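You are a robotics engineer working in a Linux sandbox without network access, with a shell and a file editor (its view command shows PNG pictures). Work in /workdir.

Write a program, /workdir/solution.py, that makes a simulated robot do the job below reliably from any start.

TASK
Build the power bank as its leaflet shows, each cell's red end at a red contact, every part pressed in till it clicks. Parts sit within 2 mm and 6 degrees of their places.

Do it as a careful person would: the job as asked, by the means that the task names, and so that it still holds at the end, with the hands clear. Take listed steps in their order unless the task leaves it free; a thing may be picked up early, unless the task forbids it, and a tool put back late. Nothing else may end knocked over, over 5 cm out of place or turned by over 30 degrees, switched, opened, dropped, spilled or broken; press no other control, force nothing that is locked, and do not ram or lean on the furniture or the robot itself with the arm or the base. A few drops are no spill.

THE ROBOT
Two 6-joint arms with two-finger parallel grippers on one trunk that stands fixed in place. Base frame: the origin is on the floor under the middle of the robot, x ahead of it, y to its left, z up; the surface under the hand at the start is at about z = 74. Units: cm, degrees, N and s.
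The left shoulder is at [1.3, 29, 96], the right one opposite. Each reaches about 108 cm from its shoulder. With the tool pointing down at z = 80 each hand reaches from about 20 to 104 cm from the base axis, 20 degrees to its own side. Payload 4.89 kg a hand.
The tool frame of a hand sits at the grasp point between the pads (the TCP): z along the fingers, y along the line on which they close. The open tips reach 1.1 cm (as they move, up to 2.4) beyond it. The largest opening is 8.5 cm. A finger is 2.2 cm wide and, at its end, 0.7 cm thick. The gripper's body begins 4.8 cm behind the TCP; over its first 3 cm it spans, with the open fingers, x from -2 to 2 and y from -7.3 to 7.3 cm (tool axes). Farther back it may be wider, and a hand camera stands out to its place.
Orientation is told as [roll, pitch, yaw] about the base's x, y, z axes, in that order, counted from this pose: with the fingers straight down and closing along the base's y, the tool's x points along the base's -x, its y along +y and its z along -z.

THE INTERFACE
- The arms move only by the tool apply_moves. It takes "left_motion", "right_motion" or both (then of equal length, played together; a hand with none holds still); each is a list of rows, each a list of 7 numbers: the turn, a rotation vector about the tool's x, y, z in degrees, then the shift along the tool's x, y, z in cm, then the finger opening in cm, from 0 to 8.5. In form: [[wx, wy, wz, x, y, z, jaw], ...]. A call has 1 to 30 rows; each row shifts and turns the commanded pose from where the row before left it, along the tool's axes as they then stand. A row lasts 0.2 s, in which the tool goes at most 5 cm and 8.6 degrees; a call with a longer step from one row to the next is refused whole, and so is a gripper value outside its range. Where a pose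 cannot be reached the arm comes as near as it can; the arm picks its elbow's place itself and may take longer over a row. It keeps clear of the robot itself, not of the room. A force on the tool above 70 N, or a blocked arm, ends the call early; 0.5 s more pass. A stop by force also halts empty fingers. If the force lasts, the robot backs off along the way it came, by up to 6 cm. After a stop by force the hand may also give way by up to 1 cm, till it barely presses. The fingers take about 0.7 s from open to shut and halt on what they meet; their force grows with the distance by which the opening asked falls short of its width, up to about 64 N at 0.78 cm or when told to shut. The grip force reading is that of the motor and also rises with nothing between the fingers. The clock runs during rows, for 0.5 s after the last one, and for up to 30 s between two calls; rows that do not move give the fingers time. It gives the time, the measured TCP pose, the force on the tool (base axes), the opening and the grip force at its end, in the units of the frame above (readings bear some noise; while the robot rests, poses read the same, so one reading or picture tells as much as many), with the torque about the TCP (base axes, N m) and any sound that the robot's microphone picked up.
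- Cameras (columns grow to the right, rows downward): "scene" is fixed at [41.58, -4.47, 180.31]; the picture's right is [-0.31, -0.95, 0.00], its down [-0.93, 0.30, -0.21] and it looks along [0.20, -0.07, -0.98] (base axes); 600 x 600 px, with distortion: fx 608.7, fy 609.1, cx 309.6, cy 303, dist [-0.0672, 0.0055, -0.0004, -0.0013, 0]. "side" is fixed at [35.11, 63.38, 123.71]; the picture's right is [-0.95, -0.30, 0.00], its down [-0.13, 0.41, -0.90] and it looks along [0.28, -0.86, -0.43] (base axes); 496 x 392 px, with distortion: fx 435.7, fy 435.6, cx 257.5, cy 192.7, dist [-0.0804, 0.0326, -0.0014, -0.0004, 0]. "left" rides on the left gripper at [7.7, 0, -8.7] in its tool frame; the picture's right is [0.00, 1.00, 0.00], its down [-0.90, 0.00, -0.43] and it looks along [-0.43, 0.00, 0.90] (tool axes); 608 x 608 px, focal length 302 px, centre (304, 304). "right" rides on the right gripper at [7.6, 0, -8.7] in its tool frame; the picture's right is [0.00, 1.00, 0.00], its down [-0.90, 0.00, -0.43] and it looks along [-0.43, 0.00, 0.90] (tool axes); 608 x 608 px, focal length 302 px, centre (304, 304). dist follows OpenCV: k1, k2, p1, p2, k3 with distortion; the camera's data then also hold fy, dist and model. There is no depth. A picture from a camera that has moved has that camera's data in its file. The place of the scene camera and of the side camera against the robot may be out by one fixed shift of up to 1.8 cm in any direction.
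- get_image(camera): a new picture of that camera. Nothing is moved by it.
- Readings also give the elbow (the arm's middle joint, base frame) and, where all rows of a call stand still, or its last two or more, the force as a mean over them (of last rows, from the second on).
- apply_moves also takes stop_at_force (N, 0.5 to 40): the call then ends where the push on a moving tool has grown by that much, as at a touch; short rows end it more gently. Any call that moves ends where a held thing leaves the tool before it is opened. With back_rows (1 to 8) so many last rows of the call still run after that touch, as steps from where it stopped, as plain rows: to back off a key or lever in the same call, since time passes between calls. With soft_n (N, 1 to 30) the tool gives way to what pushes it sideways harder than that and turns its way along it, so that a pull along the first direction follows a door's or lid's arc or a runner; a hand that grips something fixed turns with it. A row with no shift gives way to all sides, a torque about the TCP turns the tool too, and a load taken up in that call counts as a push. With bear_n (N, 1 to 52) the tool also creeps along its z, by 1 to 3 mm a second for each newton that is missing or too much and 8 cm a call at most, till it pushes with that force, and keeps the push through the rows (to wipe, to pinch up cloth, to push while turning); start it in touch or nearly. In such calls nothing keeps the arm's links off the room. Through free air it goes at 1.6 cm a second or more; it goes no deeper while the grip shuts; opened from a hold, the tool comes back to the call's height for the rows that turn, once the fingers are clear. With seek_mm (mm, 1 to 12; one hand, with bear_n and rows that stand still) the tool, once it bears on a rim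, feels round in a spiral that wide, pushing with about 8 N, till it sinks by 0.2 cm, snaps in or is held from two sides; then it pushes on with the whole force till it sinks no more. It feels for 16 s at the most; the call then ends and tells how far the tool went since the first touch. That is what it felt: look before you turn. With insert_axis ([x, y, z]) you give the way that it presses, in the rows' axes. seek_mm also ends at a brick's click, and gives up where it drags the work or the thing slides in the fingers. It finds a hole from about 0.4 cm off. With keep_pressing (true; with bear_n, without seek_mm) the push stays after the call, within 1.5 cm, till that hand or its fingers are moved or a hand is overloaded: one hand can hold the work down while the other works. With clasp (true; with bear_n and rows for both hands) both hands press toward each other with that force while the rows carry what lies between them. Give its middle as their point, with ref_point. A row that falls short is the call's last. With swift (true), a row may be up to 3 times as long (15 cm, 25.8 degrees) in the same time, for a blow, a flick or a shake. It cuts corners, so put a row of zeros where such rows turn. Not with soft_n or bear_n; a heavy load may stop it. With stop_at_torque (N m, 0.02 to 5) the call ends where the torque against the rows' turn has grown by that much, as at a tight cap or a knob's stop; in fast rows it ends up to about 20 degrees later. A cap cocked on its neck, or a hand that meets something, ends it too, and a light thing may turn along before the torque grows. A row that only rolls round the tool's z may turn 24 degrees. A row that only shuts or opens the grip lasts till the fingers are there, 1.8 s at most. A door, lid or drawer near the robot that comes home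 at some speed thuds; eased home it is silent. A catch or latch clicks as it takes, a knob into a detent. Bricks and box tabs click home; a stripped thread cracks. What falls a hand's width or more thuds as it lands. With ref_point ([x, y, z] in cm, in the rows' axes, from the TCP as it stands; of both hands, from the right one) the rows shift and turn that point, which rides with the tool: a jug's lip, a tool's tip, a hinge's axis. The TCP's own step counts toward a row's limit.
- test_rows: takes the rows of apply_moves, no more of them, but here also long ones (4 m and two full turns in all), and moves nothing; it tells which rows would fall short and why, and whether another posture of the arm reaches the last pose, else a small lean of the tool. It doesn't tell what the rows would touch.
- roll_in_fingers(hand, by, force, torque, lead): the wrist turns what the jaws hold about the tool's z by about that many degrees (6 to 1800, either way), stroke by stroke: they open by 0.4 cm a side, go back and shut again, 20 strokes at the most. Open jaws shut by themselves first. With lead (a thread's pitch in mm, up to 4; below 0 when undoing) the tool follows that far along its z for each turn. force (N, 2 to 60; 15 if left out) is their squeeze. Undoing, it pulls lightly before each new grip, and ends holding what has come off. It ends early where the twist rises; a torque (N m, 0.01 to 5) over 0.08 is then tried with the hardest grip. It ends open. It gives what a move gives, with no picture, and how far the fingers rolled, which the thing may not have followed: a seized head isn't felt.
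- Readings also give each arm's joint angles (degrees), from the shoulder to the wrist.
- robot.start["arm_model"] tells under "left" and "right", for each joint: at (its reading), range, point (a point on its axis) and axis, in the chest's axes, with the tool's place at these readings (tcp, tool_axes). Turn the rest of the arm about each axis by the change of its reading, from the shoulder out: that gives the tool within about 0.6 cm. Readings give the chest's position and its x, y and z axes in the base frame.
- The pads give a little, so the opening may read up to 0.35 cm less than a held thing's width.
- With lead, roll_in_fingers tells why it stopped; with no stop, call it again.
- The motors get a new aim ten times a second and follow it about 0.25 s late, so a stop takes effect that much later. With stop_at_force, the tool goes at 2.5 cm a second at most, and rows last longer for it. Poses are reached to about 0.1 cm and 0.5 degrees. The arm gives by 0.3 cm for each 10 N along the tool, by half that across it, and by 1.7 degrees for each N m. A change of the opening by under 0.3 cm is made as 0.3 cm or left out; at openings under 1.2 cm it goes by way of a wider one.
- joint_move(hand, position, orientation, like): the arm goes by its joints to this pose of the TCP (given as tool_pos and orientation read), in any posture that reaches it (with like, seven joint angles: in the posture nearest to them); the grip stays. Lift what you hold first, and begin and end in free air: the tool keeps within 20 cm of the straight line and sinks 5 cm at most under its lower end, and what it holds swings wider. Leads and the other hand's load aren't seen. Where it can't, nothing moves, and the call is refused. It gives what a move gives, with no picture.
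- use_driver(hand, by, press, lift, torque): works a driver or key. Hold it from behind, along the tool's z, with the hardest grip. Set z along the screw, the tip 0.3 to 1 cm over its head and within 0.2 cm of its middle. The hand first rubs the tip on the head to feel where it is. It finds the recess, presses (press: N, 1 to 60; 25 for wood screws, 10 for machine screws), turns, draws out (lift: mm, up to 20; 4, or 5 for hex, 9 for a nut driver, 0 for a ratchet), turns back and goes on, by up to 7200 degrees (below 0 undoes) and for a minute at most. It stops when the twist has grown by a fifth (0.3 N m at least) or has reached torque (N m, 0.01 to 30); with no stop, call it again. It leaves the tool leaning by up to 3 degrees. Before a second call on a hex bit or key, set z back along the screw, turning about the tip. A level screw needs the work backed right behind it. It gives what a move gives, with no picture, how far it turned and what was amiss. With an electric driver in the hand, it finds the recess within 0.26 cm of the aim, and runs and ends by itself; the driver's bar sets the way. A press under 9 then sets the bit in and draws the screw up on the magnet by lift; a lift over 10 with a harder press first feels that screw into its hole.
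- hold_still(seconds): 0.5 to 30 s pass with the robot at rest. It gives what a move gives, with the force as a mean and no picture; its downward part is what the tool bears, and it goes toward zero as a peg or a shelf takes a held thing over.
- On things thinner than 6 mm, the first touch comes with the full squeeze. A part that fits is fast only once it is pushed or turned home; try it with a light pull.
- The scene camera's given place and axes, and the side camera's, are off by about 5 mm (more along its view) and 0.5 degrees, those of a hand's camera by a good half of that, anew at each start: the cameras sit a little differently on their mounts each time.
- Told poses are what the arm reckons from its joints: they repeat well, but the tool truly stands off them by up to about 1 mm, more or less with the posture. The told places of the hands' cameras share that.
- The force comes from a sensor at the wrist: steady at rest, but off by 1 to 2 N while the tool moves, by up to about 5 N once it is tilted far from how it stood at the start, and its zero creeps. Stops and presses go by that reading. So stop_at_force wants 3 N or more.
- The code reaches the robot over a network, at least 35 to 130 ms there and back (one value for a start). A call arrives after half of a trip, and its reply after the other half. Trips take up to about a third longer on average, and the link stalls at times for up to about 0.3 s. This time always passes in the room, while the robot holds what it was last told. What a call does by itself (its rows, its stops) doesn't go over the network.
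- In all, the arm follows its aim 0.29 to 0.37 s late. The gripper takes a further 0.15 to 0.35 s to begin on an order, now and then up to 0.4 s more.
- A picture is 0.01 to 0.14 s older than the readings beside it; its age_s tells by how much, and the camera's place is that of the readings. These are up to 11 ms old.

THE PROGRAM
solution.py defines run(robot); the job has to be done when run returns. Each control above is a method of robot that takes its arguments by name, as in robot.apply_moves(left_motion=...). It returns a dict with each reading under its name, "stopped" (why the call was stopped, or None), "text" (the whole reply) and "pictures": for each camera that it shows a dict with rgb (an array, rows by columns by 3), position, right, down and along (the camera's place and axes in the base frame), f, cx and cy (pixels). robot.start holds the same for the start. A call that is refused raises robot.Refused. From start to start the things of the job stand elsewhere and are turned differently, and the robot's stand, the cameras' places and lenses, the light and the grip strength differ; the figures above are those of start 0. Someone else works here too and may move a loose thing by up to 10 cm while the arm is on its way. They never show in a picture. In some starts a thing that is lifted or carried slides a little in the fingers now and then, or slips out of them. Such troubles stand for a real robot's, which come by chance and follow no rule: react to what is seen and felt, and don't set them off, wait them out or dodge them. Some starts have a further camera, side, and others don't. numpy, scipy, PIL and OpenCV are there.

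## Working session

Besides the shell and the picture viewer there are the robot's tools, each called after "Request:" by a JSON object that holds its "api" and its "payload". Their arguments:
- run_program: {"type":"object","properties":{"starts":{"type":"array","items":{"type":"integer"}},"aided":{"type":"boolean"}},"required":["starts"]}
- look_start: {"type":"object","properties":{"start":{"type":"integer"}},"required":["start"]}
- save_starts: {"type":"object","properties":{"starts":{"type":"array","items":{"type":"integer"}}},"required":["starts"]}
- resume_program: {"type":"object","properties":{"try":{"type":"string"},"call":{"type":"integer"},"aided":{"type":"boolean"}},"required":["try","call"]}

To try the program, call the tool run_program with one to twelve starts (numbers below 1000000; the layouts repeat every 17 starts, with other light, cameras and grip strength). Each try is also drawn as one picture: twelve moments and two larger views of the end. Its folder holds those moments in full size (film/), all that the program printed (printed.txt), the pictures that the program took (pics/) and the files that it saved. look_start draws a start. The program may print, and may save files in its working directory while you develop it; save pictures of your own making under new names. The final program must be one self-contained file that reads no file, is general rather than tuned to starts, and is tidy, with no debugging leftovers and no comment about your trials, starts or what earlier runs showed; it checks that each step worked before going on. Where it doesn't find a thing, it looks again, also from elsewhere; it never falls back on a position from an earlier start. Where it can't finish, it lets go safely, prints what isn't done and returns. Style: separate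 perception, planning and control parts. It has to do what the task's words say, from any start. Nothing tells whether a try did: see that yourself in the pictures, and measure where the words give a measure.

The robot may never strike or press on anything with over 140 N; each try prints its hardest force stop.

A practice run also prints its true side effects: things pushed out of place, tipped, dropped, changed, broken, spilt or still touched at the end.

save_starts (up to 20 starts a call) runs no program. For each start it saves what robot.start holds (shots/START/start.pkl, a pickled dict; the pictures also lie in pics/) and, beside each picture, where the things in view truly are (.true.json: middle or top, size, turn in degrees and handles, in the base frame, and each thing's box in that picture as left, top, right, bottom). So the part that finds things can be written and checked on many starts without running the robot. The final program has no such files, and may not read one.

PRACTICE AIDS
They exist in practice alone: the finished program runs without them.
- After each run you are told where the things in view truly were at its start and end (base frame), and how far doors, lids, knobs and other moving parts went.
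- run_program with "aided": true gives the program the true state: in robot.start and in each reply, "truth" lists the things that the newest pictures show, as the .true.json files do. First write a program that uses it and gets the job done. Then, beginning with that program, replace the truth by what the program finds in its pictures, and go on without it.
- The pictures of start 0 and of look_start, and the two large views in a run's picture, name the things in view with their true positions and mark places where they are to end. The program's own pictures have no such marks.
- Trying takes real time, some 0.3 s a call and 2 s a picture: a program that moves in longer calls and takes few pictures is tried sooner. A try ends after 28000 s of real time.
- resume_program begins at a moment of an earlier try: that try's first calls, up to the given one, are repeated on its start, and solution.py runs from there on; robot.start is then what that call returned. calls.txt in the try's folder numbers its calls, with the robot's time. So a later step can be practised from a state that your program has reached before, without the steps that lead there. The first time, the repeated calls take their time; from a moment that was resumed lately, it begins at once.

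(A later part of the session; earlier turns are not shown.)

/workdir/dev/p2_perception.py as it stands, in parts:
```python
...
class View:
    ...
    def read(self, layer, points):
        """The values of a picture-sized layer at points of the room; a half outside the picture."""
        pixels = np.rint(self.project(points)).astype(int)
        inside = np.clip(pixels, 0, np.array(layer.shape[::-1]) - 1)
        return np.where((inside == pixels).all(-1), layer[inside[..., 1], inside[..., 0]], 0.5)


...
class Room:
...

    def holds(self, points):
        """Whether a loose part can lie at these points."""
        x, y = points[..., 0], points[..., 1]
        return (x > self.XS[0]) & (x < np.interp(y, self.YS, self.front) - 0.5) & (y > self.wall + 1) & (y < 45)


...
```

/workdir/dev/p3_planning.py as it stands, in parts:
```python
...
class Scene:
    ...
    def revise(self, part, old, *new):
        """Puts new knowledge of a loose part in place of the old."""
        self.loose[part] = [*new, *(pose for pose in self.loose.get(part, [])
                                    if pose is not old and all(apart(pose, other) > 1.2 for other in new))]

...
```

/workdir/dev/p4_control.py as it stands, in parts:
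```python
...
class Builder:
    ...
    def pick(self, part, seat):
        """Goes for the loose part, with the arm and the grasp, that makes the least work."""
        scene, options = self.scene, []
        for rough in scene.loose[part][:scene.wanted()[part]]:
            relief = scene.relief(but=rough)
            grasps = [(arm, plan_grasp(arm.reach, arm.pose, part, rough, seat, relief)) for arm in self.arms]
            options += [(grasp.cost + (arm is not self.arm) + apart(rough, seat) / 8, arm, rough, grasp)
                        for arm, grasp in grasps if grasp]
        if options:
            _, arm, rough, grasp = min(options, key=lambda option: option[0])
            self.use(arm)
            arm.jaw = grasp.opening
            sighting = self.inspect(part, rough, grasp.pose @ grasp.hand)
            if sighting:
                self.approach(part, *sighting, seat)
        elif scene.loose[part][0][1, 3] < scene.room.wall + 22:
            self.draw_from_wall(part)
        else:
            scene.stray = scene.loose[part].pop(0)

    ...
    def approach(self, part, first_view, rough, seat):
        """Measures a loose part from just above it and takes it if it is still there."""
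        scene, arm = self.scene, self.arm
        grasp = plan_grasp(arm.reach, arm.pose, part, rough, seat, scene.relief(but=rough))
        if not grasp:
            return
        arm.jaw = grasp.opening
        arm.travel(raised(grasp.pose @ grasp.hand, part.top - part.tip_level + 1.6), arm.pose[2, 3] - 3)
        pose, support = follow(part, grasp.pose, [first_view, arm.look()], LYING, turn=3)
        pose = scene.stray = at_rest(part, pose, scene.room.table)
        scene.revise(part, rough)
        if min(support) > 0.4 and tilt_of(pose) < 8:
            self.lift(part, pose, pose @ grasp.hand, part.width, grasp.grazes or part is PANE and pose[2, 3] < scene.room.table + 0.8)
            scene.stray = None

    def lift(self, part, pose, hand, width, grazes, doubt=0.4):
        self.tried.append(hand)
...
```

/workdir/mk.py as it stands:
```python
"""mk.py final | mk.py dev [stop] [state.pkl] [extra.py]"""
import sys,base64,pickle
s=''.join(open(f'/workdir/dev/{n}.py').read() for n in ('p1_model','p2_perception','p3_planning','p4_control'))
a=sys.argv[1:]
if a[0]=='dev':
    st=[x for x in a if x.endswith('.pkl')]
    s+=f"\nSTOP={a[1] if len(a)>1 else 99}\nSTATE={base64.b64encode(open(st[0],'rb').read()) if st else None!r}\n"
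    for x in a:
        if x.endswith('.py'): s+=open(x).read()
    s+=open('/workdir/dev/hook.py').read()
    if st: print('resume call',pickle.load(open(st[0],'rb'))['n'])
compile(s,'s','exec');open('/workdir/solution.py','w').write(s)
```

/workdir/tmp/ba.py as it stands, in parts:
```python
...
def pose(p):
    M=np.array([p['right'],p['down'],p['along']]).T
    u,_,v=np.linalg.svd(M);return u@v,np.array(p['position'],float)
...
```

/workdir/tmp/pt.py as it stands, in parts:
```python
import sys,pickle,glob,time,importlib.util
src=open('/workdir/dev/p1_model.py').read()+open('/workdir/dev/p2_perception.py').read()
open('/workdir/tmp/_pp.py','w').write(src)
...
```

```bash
        _S['left']-=1;_S['drop']=np.random.default_rng(int(abs(b.arm.pose[0,3])*1e4)).uniform(-4,24)
Builder.take=_take2
_setin=Builder.set_in
def _setin2(b,*a): _S['drop']=None;_setin(b,*a)
Builder.set_in=_setin2
_find=Scene.find
def _find2(sc,part,views,near,radius):
    import time;t=time.time();_S['quiet']+=1;r=_find(sc,part,views,near,radius);_S['quiet']-=1
    tr=[x for v in views for x in v.truth or []]
    _pk.dump(dict(state=_state(_S['b']),stray=sc.stray,part=part.name,views=[v.n for v in views],near=near,radius=radius,res=r),open(f'find{views[-1].n}.pkl','wb'))
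    _log('   FIND',part.name,[v.n for v in views],f'{time.time()-t:.0f}s',' | '.join(f'{q:.2f} {np.round(part.middle(p),1)} t{tilt_of(p):.0f} {_true(part,p,tr)}' for q,p in r[:3]));return r
Scene.find=_find2
_seize=Arm.seize
def _seize2(s,part,pose,hand,width,grazes,doubt=0.4):
    _log('   SEIZE',part.name,_f(hand),f'w{width:.2f} grazes {grazes} doubt {doubt}');return _seize(s,part,pose,hand,width,grazes,doubt)
Arm.seize=_seize2
_aside=Builder.lay_aside
def _aside2(b,lean): _log('   ASIDE lean',lean);_aside(b,lean)
Builder.lay_aside=_aside2
'''+s[b:]
s=s.replace("done=len(b.scene.done),","done=[LEAFLET.index(x) for x in b.scene.done],")
s=s.replace("b.scene.done=LEAFLET[:_st['done']];","b.scene.done=LEAFLET[:_st['done']] if isinstance(_st['done'],int) else [LEAFLET[k] for k in _st['done']];_S['b']=b;")
s=s.replace("        for step in LEAFLET[len(b.scene.done):]: b.persist(b.fit,step)","        while len(b.scene.done)<len(LEAFLET): b.begin(next(s for s in LEAFLET if s not in b.scene.done));b.persist(b.fit)")
open(f,'w').write(s)
E
cat > tmp/lv.py <<'E'
from st import *
import sys,glob,time,json,os,re
np.set_printoptions(precision=2,suppress=True,linewidth=170)
def LV(run,n):
    m=pickle.load(open(f'/workdir/runs/{run}/v{n}.pkl','rb'));p=dict(m['cam']);p['rgb']=cv2.imdecode(np.frombuffer(m['png'],np.uint8),1)[...,::-1]
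    e=Eye();e.white=m['white'];e.correction=m['corr'];v=View(p,e,m['hand'],m['opening'],74,[]);v.truth=m['truth'];v.m=m;v.n=n;return v
def crop(v,c,half,size=160):
    p=v.project(np.array([c]))[0];s=half*v.focal/np.linalg.norm(v.camera[:3,3]-c);k=size/2/s
    M=np.array([[k,0,size/2-k*p[0]],[0,k,size/2-k*p[1]]]);return cv2.warpAffine(np.uint8(v.rgb-8)[...,::-1],M,(size,size),flags=cv2.INTER_CUBIC),M
def sheet(ims,n):
    ims=list(ims)
    while len(ims)%n: ims.append(ims[0]*0)
    cv2.imwrite('/workdir/tmp/a.png',np.vstack([np.hstack(ims[k:k+n]) for k in range(0,len(ims),n)]))
E
cat > tmp/st.py <<'E'
import pickle,numpy as np
exec(''.join(open(f'/workdir/dev/{n}.py').read() for n in ('p1_model','p2_perception','p3_planning','p4_control')))
PARTS={s.part.name:s.part for s in LEAFLET};PARTS[WHITE.name]=WHITE
def SC(st):
    sc=Scene();r=sc.room;sh=r.bare.shape;r.__dict__.update(st['room']);r.bare=np.unpackbits(r.bare)[:sh[0]*sh[1]].reshape(sh)>0
    sc.loose={PARTS[n]:v for n,v in st['loose'].items()};sc.bank=st['bank'];sc.done=LEAFLET[:st['done']] if isinstance(st['done'],int) else [LEAFLET[k] for k in st['done']]
    start={'chest position':[0,0,0],'arm_model':{s:{'point':[x[4]]} for s,x in zip(('right','left'),st['arms'])}}
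    return sc,{s:Reach(start,s,r) for s in ('right','left')},st
def ST(run,k): return SC(pickle.load(open(f'/workdir/runs/{run}/state{k}.pkl','rb')))
def f(T): return f'({T[0,3]:.2f},{T[1,3]:.2f},{T[2,3]:.2f}) y{yaw_of(T):.1f} p{pitch_of(T):.1f} r{roll_of(T):.1f}'
E
cat > tmp/show.py <<'E'
"""show.py run:call[:cx,cy,half] ... -> a.png"""
from lv import *
ims=[]
for a in sys.argv[1:]:
    r,n,*c=a.split(':');im=np.uint8(LV(r,int(n)).rgb-8)[...,::-1]
    if c: x,y,h=map(int,c[0].split(','));im=im[max(0,y-h):y+h,max(0,x-h):x+h]
    im=cv2.resize(im,(400,400),interpolation=cv2.INTER_CUBIC);cv2.putText(im,a,(4,14),0,0.45,(0,255,255),1);ims.append(im)
sheet(ims,min(4,len(ims)))
E
cat > tmp/t1.py <<'E'
from lv import *
for d in sorted(glob.glob('/workdir/runs/0[12][067]_*/state0.pkl')):
    run=d.split('/')[-2];sc,R,st=ST(run,0);out=[]
    for part in (CELL,TORCH,GREY,BOARD,FUSE,DISPLAY,COVER,PANE,BUTTON):
        seat=sc.seat(next(s for s in LEAFLET if s.part is part));o=part.name[:2]+':'
        for p in sc.loose.get(part,[])[:sc.wanted()[part]]:
            rel=sc.relief(p);g=[plan_grasp(r,frame(50,-10,85,-90),part,p,seat,rel) for r in R.values()];g=[x for x in g if x]
            g=min(g,key=lambda x:x.cost) if g else None
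            o+='-' if not g else f"{min(9,int(g.cost))}{'g' if g.grazes else ''}"
        out.append(o)
    print(run,' '.join(out))
E
cd tmp; time python3 t1.py
```

```text
016_start0 ce:00000000 to:0 gr:1 co:0 fu:00 di:0 to:4 wi:0 po:0
016_start1 ce:00000000 to:0 gr:0 co:0 fu:00 di:0 to:2 wi:0 po:0
016_start16 ce:00000000 to:0 gr:0 co:0 fu:00 di:0 to:- wi:0 po:0
016_start2 ce:000000-0 to:0 gr:0 co:0 fu:00 di:0 to:1 wi:0 po:0
016_start3 ce:00000000 to:0 gr:0 co:0 fu:00 di:0 to:1 wi:0 po:0
016_start6 ce:00000000 to:0 gr:0 co:0 fu:00 di:0 to:1 wi:0 po:0
017_start2 ce:000000-0 to:0 gr:0 co:0 fu:00 di:0 to:1 wi:0 po:0
017_start3 ce:00000000 to:0 gr:0 co:0 fu:00 di:0 to:1 wi:0 po:0
017_start4 ce:00000000 to:0 gr:0 co:0 fu:00 di:0 to:- wi:0 po:0
017_start5 ce:00000000 to:0 gr:0 co:0 fu:00 di:0 to:0 wi:0 po:0
017_start7 ce:001g00000 to:0 gr:0 co:0 fu:00 di:0 to:2 wi:0 po:0
017_start8 ce:00000000 to:0 gr:0 co:0 fu:00 di:0 to:0 wi:0 po:0
020_start10 ce:00000000 to:0 gr:0 co:0 fu:00 di:0 to:- wi:0 po:0
020_start11 ce:00000000 to:0 gr:1 co:0 fu:00 di:0 to:4 wi:0 po:0
020_start12 ce:00000000 to:0 gr:0 co:0 fu:00 di:0 to:1 wi:0 po:0
020_start13 ce:00000000 to:0 gr:0 co:0 fu:00 di:0 to:1 wi:0 po:0
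020_start14 ce:00000000 to:0 gr:3 co:0 fu:00 di:0 to:2 wi:0 po:0
020_start15 ce:00000000 to:0 gr:0 co:0 fu:00 di:0 to:1 wi:0 po:0
020_start2 ce:00000000 to:0 gr:0 co:0 fu:00 di:0 to:1 wi:0 po:0
020_start4 ce:00000000 to:0 gr:0 co:0 fu:00 di:0 to:- wi:0 po:0
020_start9 ce:00000000 to:0 gr:0 co:0 fu:00 di:0 to:- wi:0 po:0
real	0m3.298s
user	0m3.277s
sys	0m0.108s
```

```bash
cd /workdir; python3 - <<'E'
def sub(f,a,b):
    s=open(f).read();assert a in s,(f,a);open(f,'w').write(s.replace(a,b,1))
f='dev/p4_control.py'
sub(f,'''            scene.stray = None
            scene.revise(part, None, pose)
            raise Setback''','''            if scene.room.by_the_wall(pose):
                scene.stray = None
                scene.revise(part, None, pose)
            raise Setback''')
sub(f,"elif scene.loose[part][0][1, 3] < scene.room.wall + 22:","elif scene.room.by_the_wall(scene.loose[part][0]):")
sub('dev/p2_perception.py','''    def holds(self, points):''','''    def by_the_wall(self, pose):
        return pose[1, 3] < self.wall + 22

    def holds(self, points):''')
E
python3 mk.py dev 99
```

```text
(no output)
```

Request:
{"api": "run_program", "payload": {"starts": [13,14], "aided": true}}

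```text
start 13: the program ran to its end; ended at 2402 s after 1679 calls; force stops 0; side effects: none; picture: runs/022_start13/film.png
truly, at the start (base frame, cm): white bottom shell middle [44.3, 11.1, 74.7], turned -97.0 degrees; grey middle shell middle [43.7, -38.6, 75.2], turned -48.0 degrees; torch module middle [74.5, -7.3, 75.7], turned -98.0 degrees; green control board middle [77.3, -12.7, 75.8], turned -84.0 degrees; charge display middle [80.1, -7.3, 75.7], turned -80.0 degrees; red blade fuse middle [80.1, -17.7, 75.4], turned -90.0 degrees; teal top cover middle [77.7, -42.6, 74.6], turned 77.0 degrees; smoked window pane middle [80.1, -24.3, 75.4], turned -97.0 degrees; orange power button middle [62.4, -29.5, 74.6], turned 88.0 degrees; green lithium cell middle [62.5, 11.7, 75.4], turned -90.0 degrees; green lithium cell middle [66.7, 11.7, 75.4], turned 90.0 degrees; green lithium cell middle [70.9, 11.7, 75.4], turned -90.0 degrees; green lithium cell middle [75.1, 11.7, 75.4], turned -90.0 degrees; green lithium cell middle [62.4, 0.4, 75.5], turned -75.0 degrees; green lithium cell middle [66.7, 2.3, 75.4], turned -90.0 degrees; green lithium cell middle [70.9, 2.3, 75.4], turned 90.0 degrees
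truly, at the end (base frame, cm): white bottom shell middle [56.5, -3.9, 75.2], turned -116.0 degrees; grey middle shell middle [46.0, 4.1, 75.2], turned -90.0 degrees; torch module middle [53.2, -10.4, 75.2], turned -117.0 degrees; green control board middle [77.3, -12.7, 75.8], turned -84.0 degrees; charge display middle [80.1, -7.3, 75.7], turned -80.0 degrees; red blade fuse middle [80.1, -17.7, 75.4], turned -90.0 degrees; red blade fuse middle [74.5, -17.7, 75.4], turned -90.0 degrees; teal top cover middle [77.7, -42.6, 74.6], turned 77.0 degrees; smoked window pane middle [80.1, -24.3, 75.4], turned -97.0 degrees; orange power button middle [62.4, -29.5, 74.6], turned 88.0 degrees; green lithium cell middle [58.0, 1.8, 75.6], turned -117.0 degrees; green lithium cell middle [66.7, 11.8, 75.4], turned 90.0 degrees; green lithium cell middle [70.9, 11.8, 75.4], turned -90.0 degrees; green lithium cell middle [75.1, 11.8, 75.4], turned -90.0 degrees; green lithium cell middle [54.8, -4.6, 75.5], turned -116.0 degrees; green lithium cell middle [56.8, -5.6, 75.8], turned -117.0 degrees
[894] The torch module is pressed down to its depth, but no click was heard.
[1670] Giving up: too many setbacks
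[1679] Not fitted: grey middle shell, cell, cell, cell, cell, control board, fuse, fuse, display, top cover

start 14: the program ran to its end; ended at 3071 s after 1896 calls; force stops 3, the hardest at 124 N; side effects: none; picture: runs/022_start14/film.png
truly, at the start (base frame, cm): white bottom shell middle [56.2, -14.9, 74.7], turned 175.0 degrees; grey middle shell middle [59.7, -45.2, 75.2], turned -144.0 degrees; torch module middle [80.6, -9.2, 75.7], turned -95.0 degrees; green control board middle [83.7, -14.5, 75.8], turned -81.0 degrees; charge display middle [86.2, -8.9, 75.7], turned -77.0 degrees; red blade fuse middle [86.8, -19.3, 75.4], turned -87.0 degrees; red blade fuse middle [81.2, -19.6, 75.4], turned -87.0 degrees; teal top cover middle [83.2, -43.3, 74.6], turned 64.0 degrees; smoked window pane middle [87.1, -25.9, 75.4], turned -94.0 degrees; orange power button middle [71.9, -16.0, 74.6], turned -126.0 degrees; green lithium cell middle [69.7, 10.8, 75.4], turned 176.0 degrees; green lithium cell middle [65.5, 18.9, 74.9], turned -172.0 degrees; green lithium cell middle [79.3, 11.6, 75.4], turned 11.0 degrees; green lithium cell middle [88.4, 8.8, 74.9], turned 76.0 degrees; green lithium cell middle [65.5, -0.3, 75.4], turned -97.0 degrees; green lithium cell middle [71.7, 2.3, 75.4], turned -90.0 degrees
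truly, at the end (base frame, cm): white bottom shell middle [55.3, -11.9, 74.7], turned 46.0 degrees; grey middle shell middle [55.3, -11.9, 76.4], turned 46.0 degrees; torch module middle [60.5, -6.7, 74.7], turned 46.0 degrees; green control board middle [60.6, -6.6, 76.9], turned 46.0 degrees; charge display middle [61.0, -7.0, 77.6], turned 45.0 degrees; red blade fuse middle [58.5, -7.4, 77.3], turned -134.0 degrees; teal top cover middle [55.3, -11.9, 78.0], turned 46.0 degrees; smoked window pane middle [61.0, -7.0, 78.6], turned -133.0 degrees; orange power button middle [59.5, -5.5, 78.6], turned -134.0 degrees; green lithium cell middle [52.1, -16.8, 75.1], turned 45.0 degrees; green lithium cell middle [52.1, -16.8, 77.2], turned 45.0 degrees; green lithium cell middle [55.5, -10.1, 77.2], turned 45.0 degrees; green lithium cell middle [50.6, -15.2, 77.2], turned 45.0 degrees; green lithium cell middle [57.1, -11.7, 75.2], turned 45.0 degrees; green lithium cell middle [55.5, -10.1, 75.2], turned 45.0 degrees; green lithium cell middle [50.6, -15.2, 75.2], turned 45.0 degrees
[1896] The power bank is built; every part clicked in.
```

```bash
cd /workdir; for r in 022_start13 022_start14; do echo $r; grep -E "=====|PRINT|FIND|SEIZE|ASIDE" runs/$r/log.txt | sed -e 's/, /,/g' -e 's/  */ /g' | cut -c1-150 | head -48; done
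```

```text
022_start13
[0] ===== lay_out_shell t=0
[14] SEIZE white bottom shell (44.11,10.81,76.41) y-97.2 p-0.0 r0.0 w5.10 grazes False doubt 0.4
[18] PRINT Setback: the right arm stopped: stopped in row 7 (right hand): the held thing left the tool; the commanded pose is now the measured one
[30] FIND white bottom shell [26,28,30] 3s 1.81 [44.3 5.9 74.7] t0 err [-0.27 -0.3 -0.02] 0.2 tilt 0
[36] FIND white bottom shell [32,34,36] 4s 1.86 [44.4 5.9 74.7] t0 err [-0.25 -0.3 -0.01] 0.1 tilt 0
[37] SEIZE white bottom shell (44.35,5.90,76.42) y-93.9 p-0.0 r0.0 w5.10 grazes False doubt 0.4
[49] ===== calibrate t=72.9
[67] ===== calibrate t=94.0
[86] ===== 0 cell t=120.8
[90] SEIZE cell (62.41,0.41,77.55) y-75.0 p-0.0 r0.0 w1.84 grazes False doubt 0.4
[127] ===== 1 cell t=169.6
[131] SEIZE cell (66.66,2.30,77.49) y-90.0 p-0.0 r0.0 w1.84 grazes False doubt 0.4
[135] PRINT Setback: the left arm stopped: stopped in row 9 (left hand): the held thing left the tool; the commanded pose is now the measured one
[147] FIND cell [143,145,147] 4s 0.83 [53.1 -2.4 75. ] t0 err [-0.03 0.1 0.06] 0.0 tilt 15
[153] FIND cell [149,151,153] 2s 0.83 [53.1 -2.4 74.9] t0 err [-0.02 0.09 0.04] -0.0 tilt 15
[154] SEIZE cell (53.08,-2.41,77.01) y-89.0 p-0.0 r0.0 w1.84 grazes False doubt 0.4
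[193] PRINT Setback: the cell has not clicked in
[204] FIND cell [200,202,204] 4s 0.70 [46. -1.7 75.7] t9 err [-0.01 0.01 0.11] -0.2 tilt 15
[210] FIND cell [206,208,210] 2s 0.73 [46. -1.7 75.7] t9 err [ 0.03 -0.02 0.11] -0.4 tilt 15
[211] SEIZE cell (46.08,0.55,78.35) y-91.0 p-0.0 r0.0 w1.83 grazes True doubt 1.2
[218] ASIDE lean -10
[228] FIND cell [224,226,228] 5s 0.80 [ 57.4 -12.2 75.2] t0 err [-0.02 0.1 -0.02] 0.6 tilt 0 | 0.77 [ 55.8 -10.8 75.8] t8 err [-0.03 -0.06 0.06] 0.4 t
[234] FIND cell [230,232,234] 2s 0.77 [ 55.8 -10.8 75.8] t8 err [-0.03 -0.07 0.08] 0.4 tilt 13
[235] SEIZE cell (54.74,-11.88,77.79) y-133.0 p-0.0 r0.0 w1.83 grazes False doubt 1.2
[236] PRINT Setback: the left arm stopped: stopped in row 3 (left hand): the force on the tool changed by as much as was asked; the commanded pose now
[247] FIND cell [243,245,247] 5s 0.80 [ 55.8 -10.8 75.8] t8 err [-0.01 0.05 0.11] 0.4 tilt 13 | 0.74 [ 57.2 -12.4 75.2] t7 err [-0.2 -0.11 -0.01] -2.1
[253] FIND cell [249,251,253] 2s 0.82 [ 55.8 -10.8 75.8] t8 err [0.01 0.04 0.08] 0.4 tilt 13
[254] SEIZE cell (55.80,-10.35,77.27) y-43.0 p-0.0 r-8.0 w6.41 grazes False doubt 1.2
[257] ASIDE lean 0
[268] FIND cell [264,266,268] 4s 0.77 [ 56.4 -10.3 75.5] t0 err [-0.02 -0.02 -0.03] 0.5 tilt 10 | 0.75 [57.9 -8.7 75.2] t0 err [-0.01 0.01 -0. ] 0.1 t
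[274] FIND cell [270,272,274] 2s 0.79 [ 56.4 -10.3 75.5] t0 err [ 0. -0.03 -0.03] 0.4 tilt 10
[275] SEIZE cell (56.40,-10.33,76.99) y-135.0 p-0.0 r0.0 w6.41 grazes False doubt 1.2
[278] ASIDE lean 0
[290] FIND cell [286,288,290] 4s 0.76 [55.5 -9.6 75.5] t0 err [-0.06 -0. -0.04] 0.3 tilt 10 | 0.70 [ 54. -11.2 75.2] t0 err [-0.08 -0.01 0.02] 0.6 til
[296] FIND cell [292,294,296] 2s 0.73 [ 54. -11.2 75.2] t0 err [-0.06 -0.01 0.01] 0.4 tilt 0
[297] SEIZE cell (54.24,-11.01,76.72) y-134.0 p-0.0 r0.0 w6.41 grazes False doubt 1.2
[300] ASIDE lean 0
[313] FIND cell [309,311,313] 4s 0.79 [ 54.9 -12. 75.5] t0 err [-0.04 0.02 -0.03] 0.4 tilt 8 | 0.75 [ 56.4 -10.4 75. ] t0 err [-0.04 0.03 -0.16] -0.0 
[319] FIND cell [315,317,319] 2s 0.79 [ 54.8 -12. 75.5] t0 err [-0.05 0.02 -0.03] 0.3 tilt 8
[320] SEIZE cell (55.27,-11.56,76.98) y-135.0 p-0.0 r0.0 w6.44 grazes False doubt 1.2
[323] ASIDE lean 0
[335] FIND cell [331,333,335] 4s 0.76 [55.5 -9.5 75.5] t0 err [-0.05 -0.02 -0.03] 0.5 tilt 8 | 0.69 [ 53.9 -11.1 75.3] t0 err [-0.07 0.04 0.08] 0.7 ti
[341] FIND cell [337,339,341] 2s 0.73 [ 54. -11.1 75.3] t0 err [ 0.02 -0.02 0.06] 0.5 tilt 0 | 0.58 [55.6 -9.5 75.5] t0 err [-0.02 -0.03 -0.02] 0.5 ti
[342] SEIZE cell (54.02,-11.12,76.77) y-134.0 p-0.0 r0.0 w6.41 grazes False doubt 1.2
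[345] ASIDE lean 0
[358] FIND cell [354,356,358] 4s 0.79 [ 54.9 -12. 75.5] t0 err [-0.02 -0.06 -0.04] 0.5 tilt 8 | 0.76 [ 56.4 -10.4 75.2] t0 err [-0.1 0.03 -0.03] -0.1 
[364] FIND cell [360,362,364] 2s 0.79 [ 54.9 -12. 75.5] t0 err [-0.02 -0.07 -0.03] 0.5 tilt 8
[365] SEIZE cell (55.30,-11.59,76.98) y-138.0 p-0.0 r0.0 w6.41 grazes False doubt 1.2
022_start14
[0] ===== lay_out_shell t=0
[14] SEIZE white bottom shell (56.66,-14.95,76.27) y-5.2 p-0.0 r0.0 w5.10 grazes False doubt 0.4
[27] ===== calibrate t=43.2
[45] ===== calibrate t=69.6
[64] ===== 0 cell t=98.0
[68] SEIZE cell (65.52,-0.31,77.50) y-97.1 p-0.0 r0.0 w1.84 grazes False doubt 0.4
[108] PRINT Setback: the cell has not clicked in
[119] FIND cell [115,117,119] 4s 0.71 [42.9 -8.2 75.7] t9 err [-0.01 -0.03 -0.02] 0.2 tilt 14
[125] FIND cell [121,123,125] 2s 0.74 [42.9 -8.2 75.7] t9 err [-0.01 -0.03 -0.03] 0.1 tilt 14
[126] SEIZE cell (42.89,-8.55,77.72) y-90.9 p8.8 r0.0 w1.84 grazes True doubt 0.4
[145] PRINT Setback: the bank is not to be seen
[162] PRINT Setback: the bank is not to be seen
[179] PRINT Setback: the bank is not to be seen
[196] PRINT Setback: the bank is not to be seen
[213] PRINT Setback: the bank is not to be seen
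[230] PRINT Setback: the bank is not to be seen
[247] PRINT Setback: the bank is not to be seen
[280] ===== 1 cell t=381.8
[284] SEIZE cell (71.66,2.27,77.48) y-90.0 p-0.0 r0.0 w1.84 grazes False doubt 0.4
[323] PRINT Setback: the cell has not clicked in
[334] FIND cell [330,332,334] 4s 0.73 [ 39.2 -10.9 75.7] t9 err [-0.06 -0.03 -0.04] 0.5 tilt 14
[340] FIND cell [336,338,340] 2s 0.75 [ 39.3 -10.9 75.7] t9 err [-0.04 -0. -0.01] 0.4 tilt 14
[341] SEIZE cell (39.29,-7.88,78.32) y-91.0 p-0.0 r0.0 w1.82 grazes True doubt 1.2
[347] ASIDE lean -10
[357] FIND cell [353,355,357] 4s 0.77 [ 55.3 -12.2 75.2] t0 err [-0.08 -0.12 -0. ] -0.4 tilt 11 | 0.75 [ 53.7 -10.7 75.7] t9 err [-0. -0.1 0.03] 0.5 t
[363] FIND cell [359,361,363] 2s 0.71 [ 53.7 -10.7 75.8] t9 err [ 0.01 -0.06 0.06] 0.4 tilt 14
[364] SEIZE cell (53.94,-10.42,77.25) y-44.0 p-0.0 r-9.0 w6.41 grazes False doubt 1.2
[367] ASIDE lean 0
[377] FIND cell [373,375,377] 4s 0.75 [ 54.4 -10.6 75.4] t0 err [ 0.02 -0.03 0.01] -0.6 tilt 11 | 0.74 [56. -9.1 75.2] t0 err [-0.05 -0.06 -0.01] 0.2 
[383] FIND cell [379,381,383] 2s 0.77 [ 54.5 -10.6 75.4] t0 err [ 0.05 -0.02 0.01] -0.6 tilt 11
[384] SEIZE cell (54.45,-10.62,76.92) y-135.0 p-0.0 r0.0 w6.41 grazes False doubt 1.2
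[387] ASIDE lean 0
[399] FIND cell [395,397,399] 4s 0.71 [ 51.9 -11.2 75.2] t0 err [-0.05 -0.07 0.03] 0.2 tilt 11 | 0.70 [53.5 -9.6 75.4] t0 err [-0.02 -0. -0.01] -0.4 t
[405] FIND cell [401,403,405] 2s 0.71 [ 52. -11.2 75.2] t0 err [-0.04 -0.07 0.01] 0.4 tilt 11
[406] SEIZE cell (51.96,-11.17,76.72) y-135.0 p-0.0 r0.0 w6.41 grazes False doubt 1.2
[409] ASIDE lean 0
[422] FIND cell [418,420,422] 4s 0.76 [ 52.9 -12.1 75.4] t0 err [-0.01 -0.07 -0. ] 0.1 tilt 11 | 0.72 [ 54.5 -10.7 75.2] t6 err [ 0.12 -0.26 0.02] 0.2
[428] FIND cell [424,426,428] 2s 0.75 [ 52.9 -12.1 75.4] t0 err [-0. -0.07 -0. ] -0.1 tilt 11
[429] SEIZE cell (52.90,-12.07,76.92) y-135.0 p-0.0 r0.0 w6.40 grazes False doubt 1.2
[432] ASIDE lean 0
[444] FIND cell [440,442,444] 4s 0.73 [53.5 -9.6 75.4] t0 err [ 0.02 -0.02 -0.01] 0.3 tilt 11 | 0.71 [ 52. -11.2 75.2] t0 err [-0.04 -0.08 0.04] 0.2 t
[450] FIND cell [446,448,450] 2s 0.74 [53.5 -9.6 75.4] t0 err [ 0.02 -0. 0. ] 0.1 tilt 11 | 0.73 [ 52. -11.2 75.2] t0 err [-0.04 -0.07 0.02] 0.1 tilt 
[451] SEIZE cell (53.52,-9.60,77.47) y-44.9 p-0.0 r0.0 w1.84 grazes False doubt 0.4
[452] PRINT Setback: the left arm stopped: stopped in row 3 (left hand): the force on the tool changed by as much as was asked; the commanded pose now
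[463] FIND cell [459,461,463] 5s 0.77 [53.5 -9.6 75.4] t0 err [-0.01 -0.01 0.01] 0.5 tilt 11 | 0.64 [ 52.4 -10.8 75.8] t14 err [0.35 0.29 0.6 ] -15.1 
[469] FIND cell [465,467,469] 2s 0.72 [53.4 -9.9 75.8] t13 err [-0.15 -0.27 0.39] 9.1 tilt 11
[471] SEIZE cell (52.74,-9.42,77.80) y144.0 p-0.0 r0.0 w1.82 grazes False doubt 1.2
[472] PRINT Setback: the right arm stopped: stopped in row 3 (right hand): the force on the tool changed by as much as was asked; the commanded pose n
```

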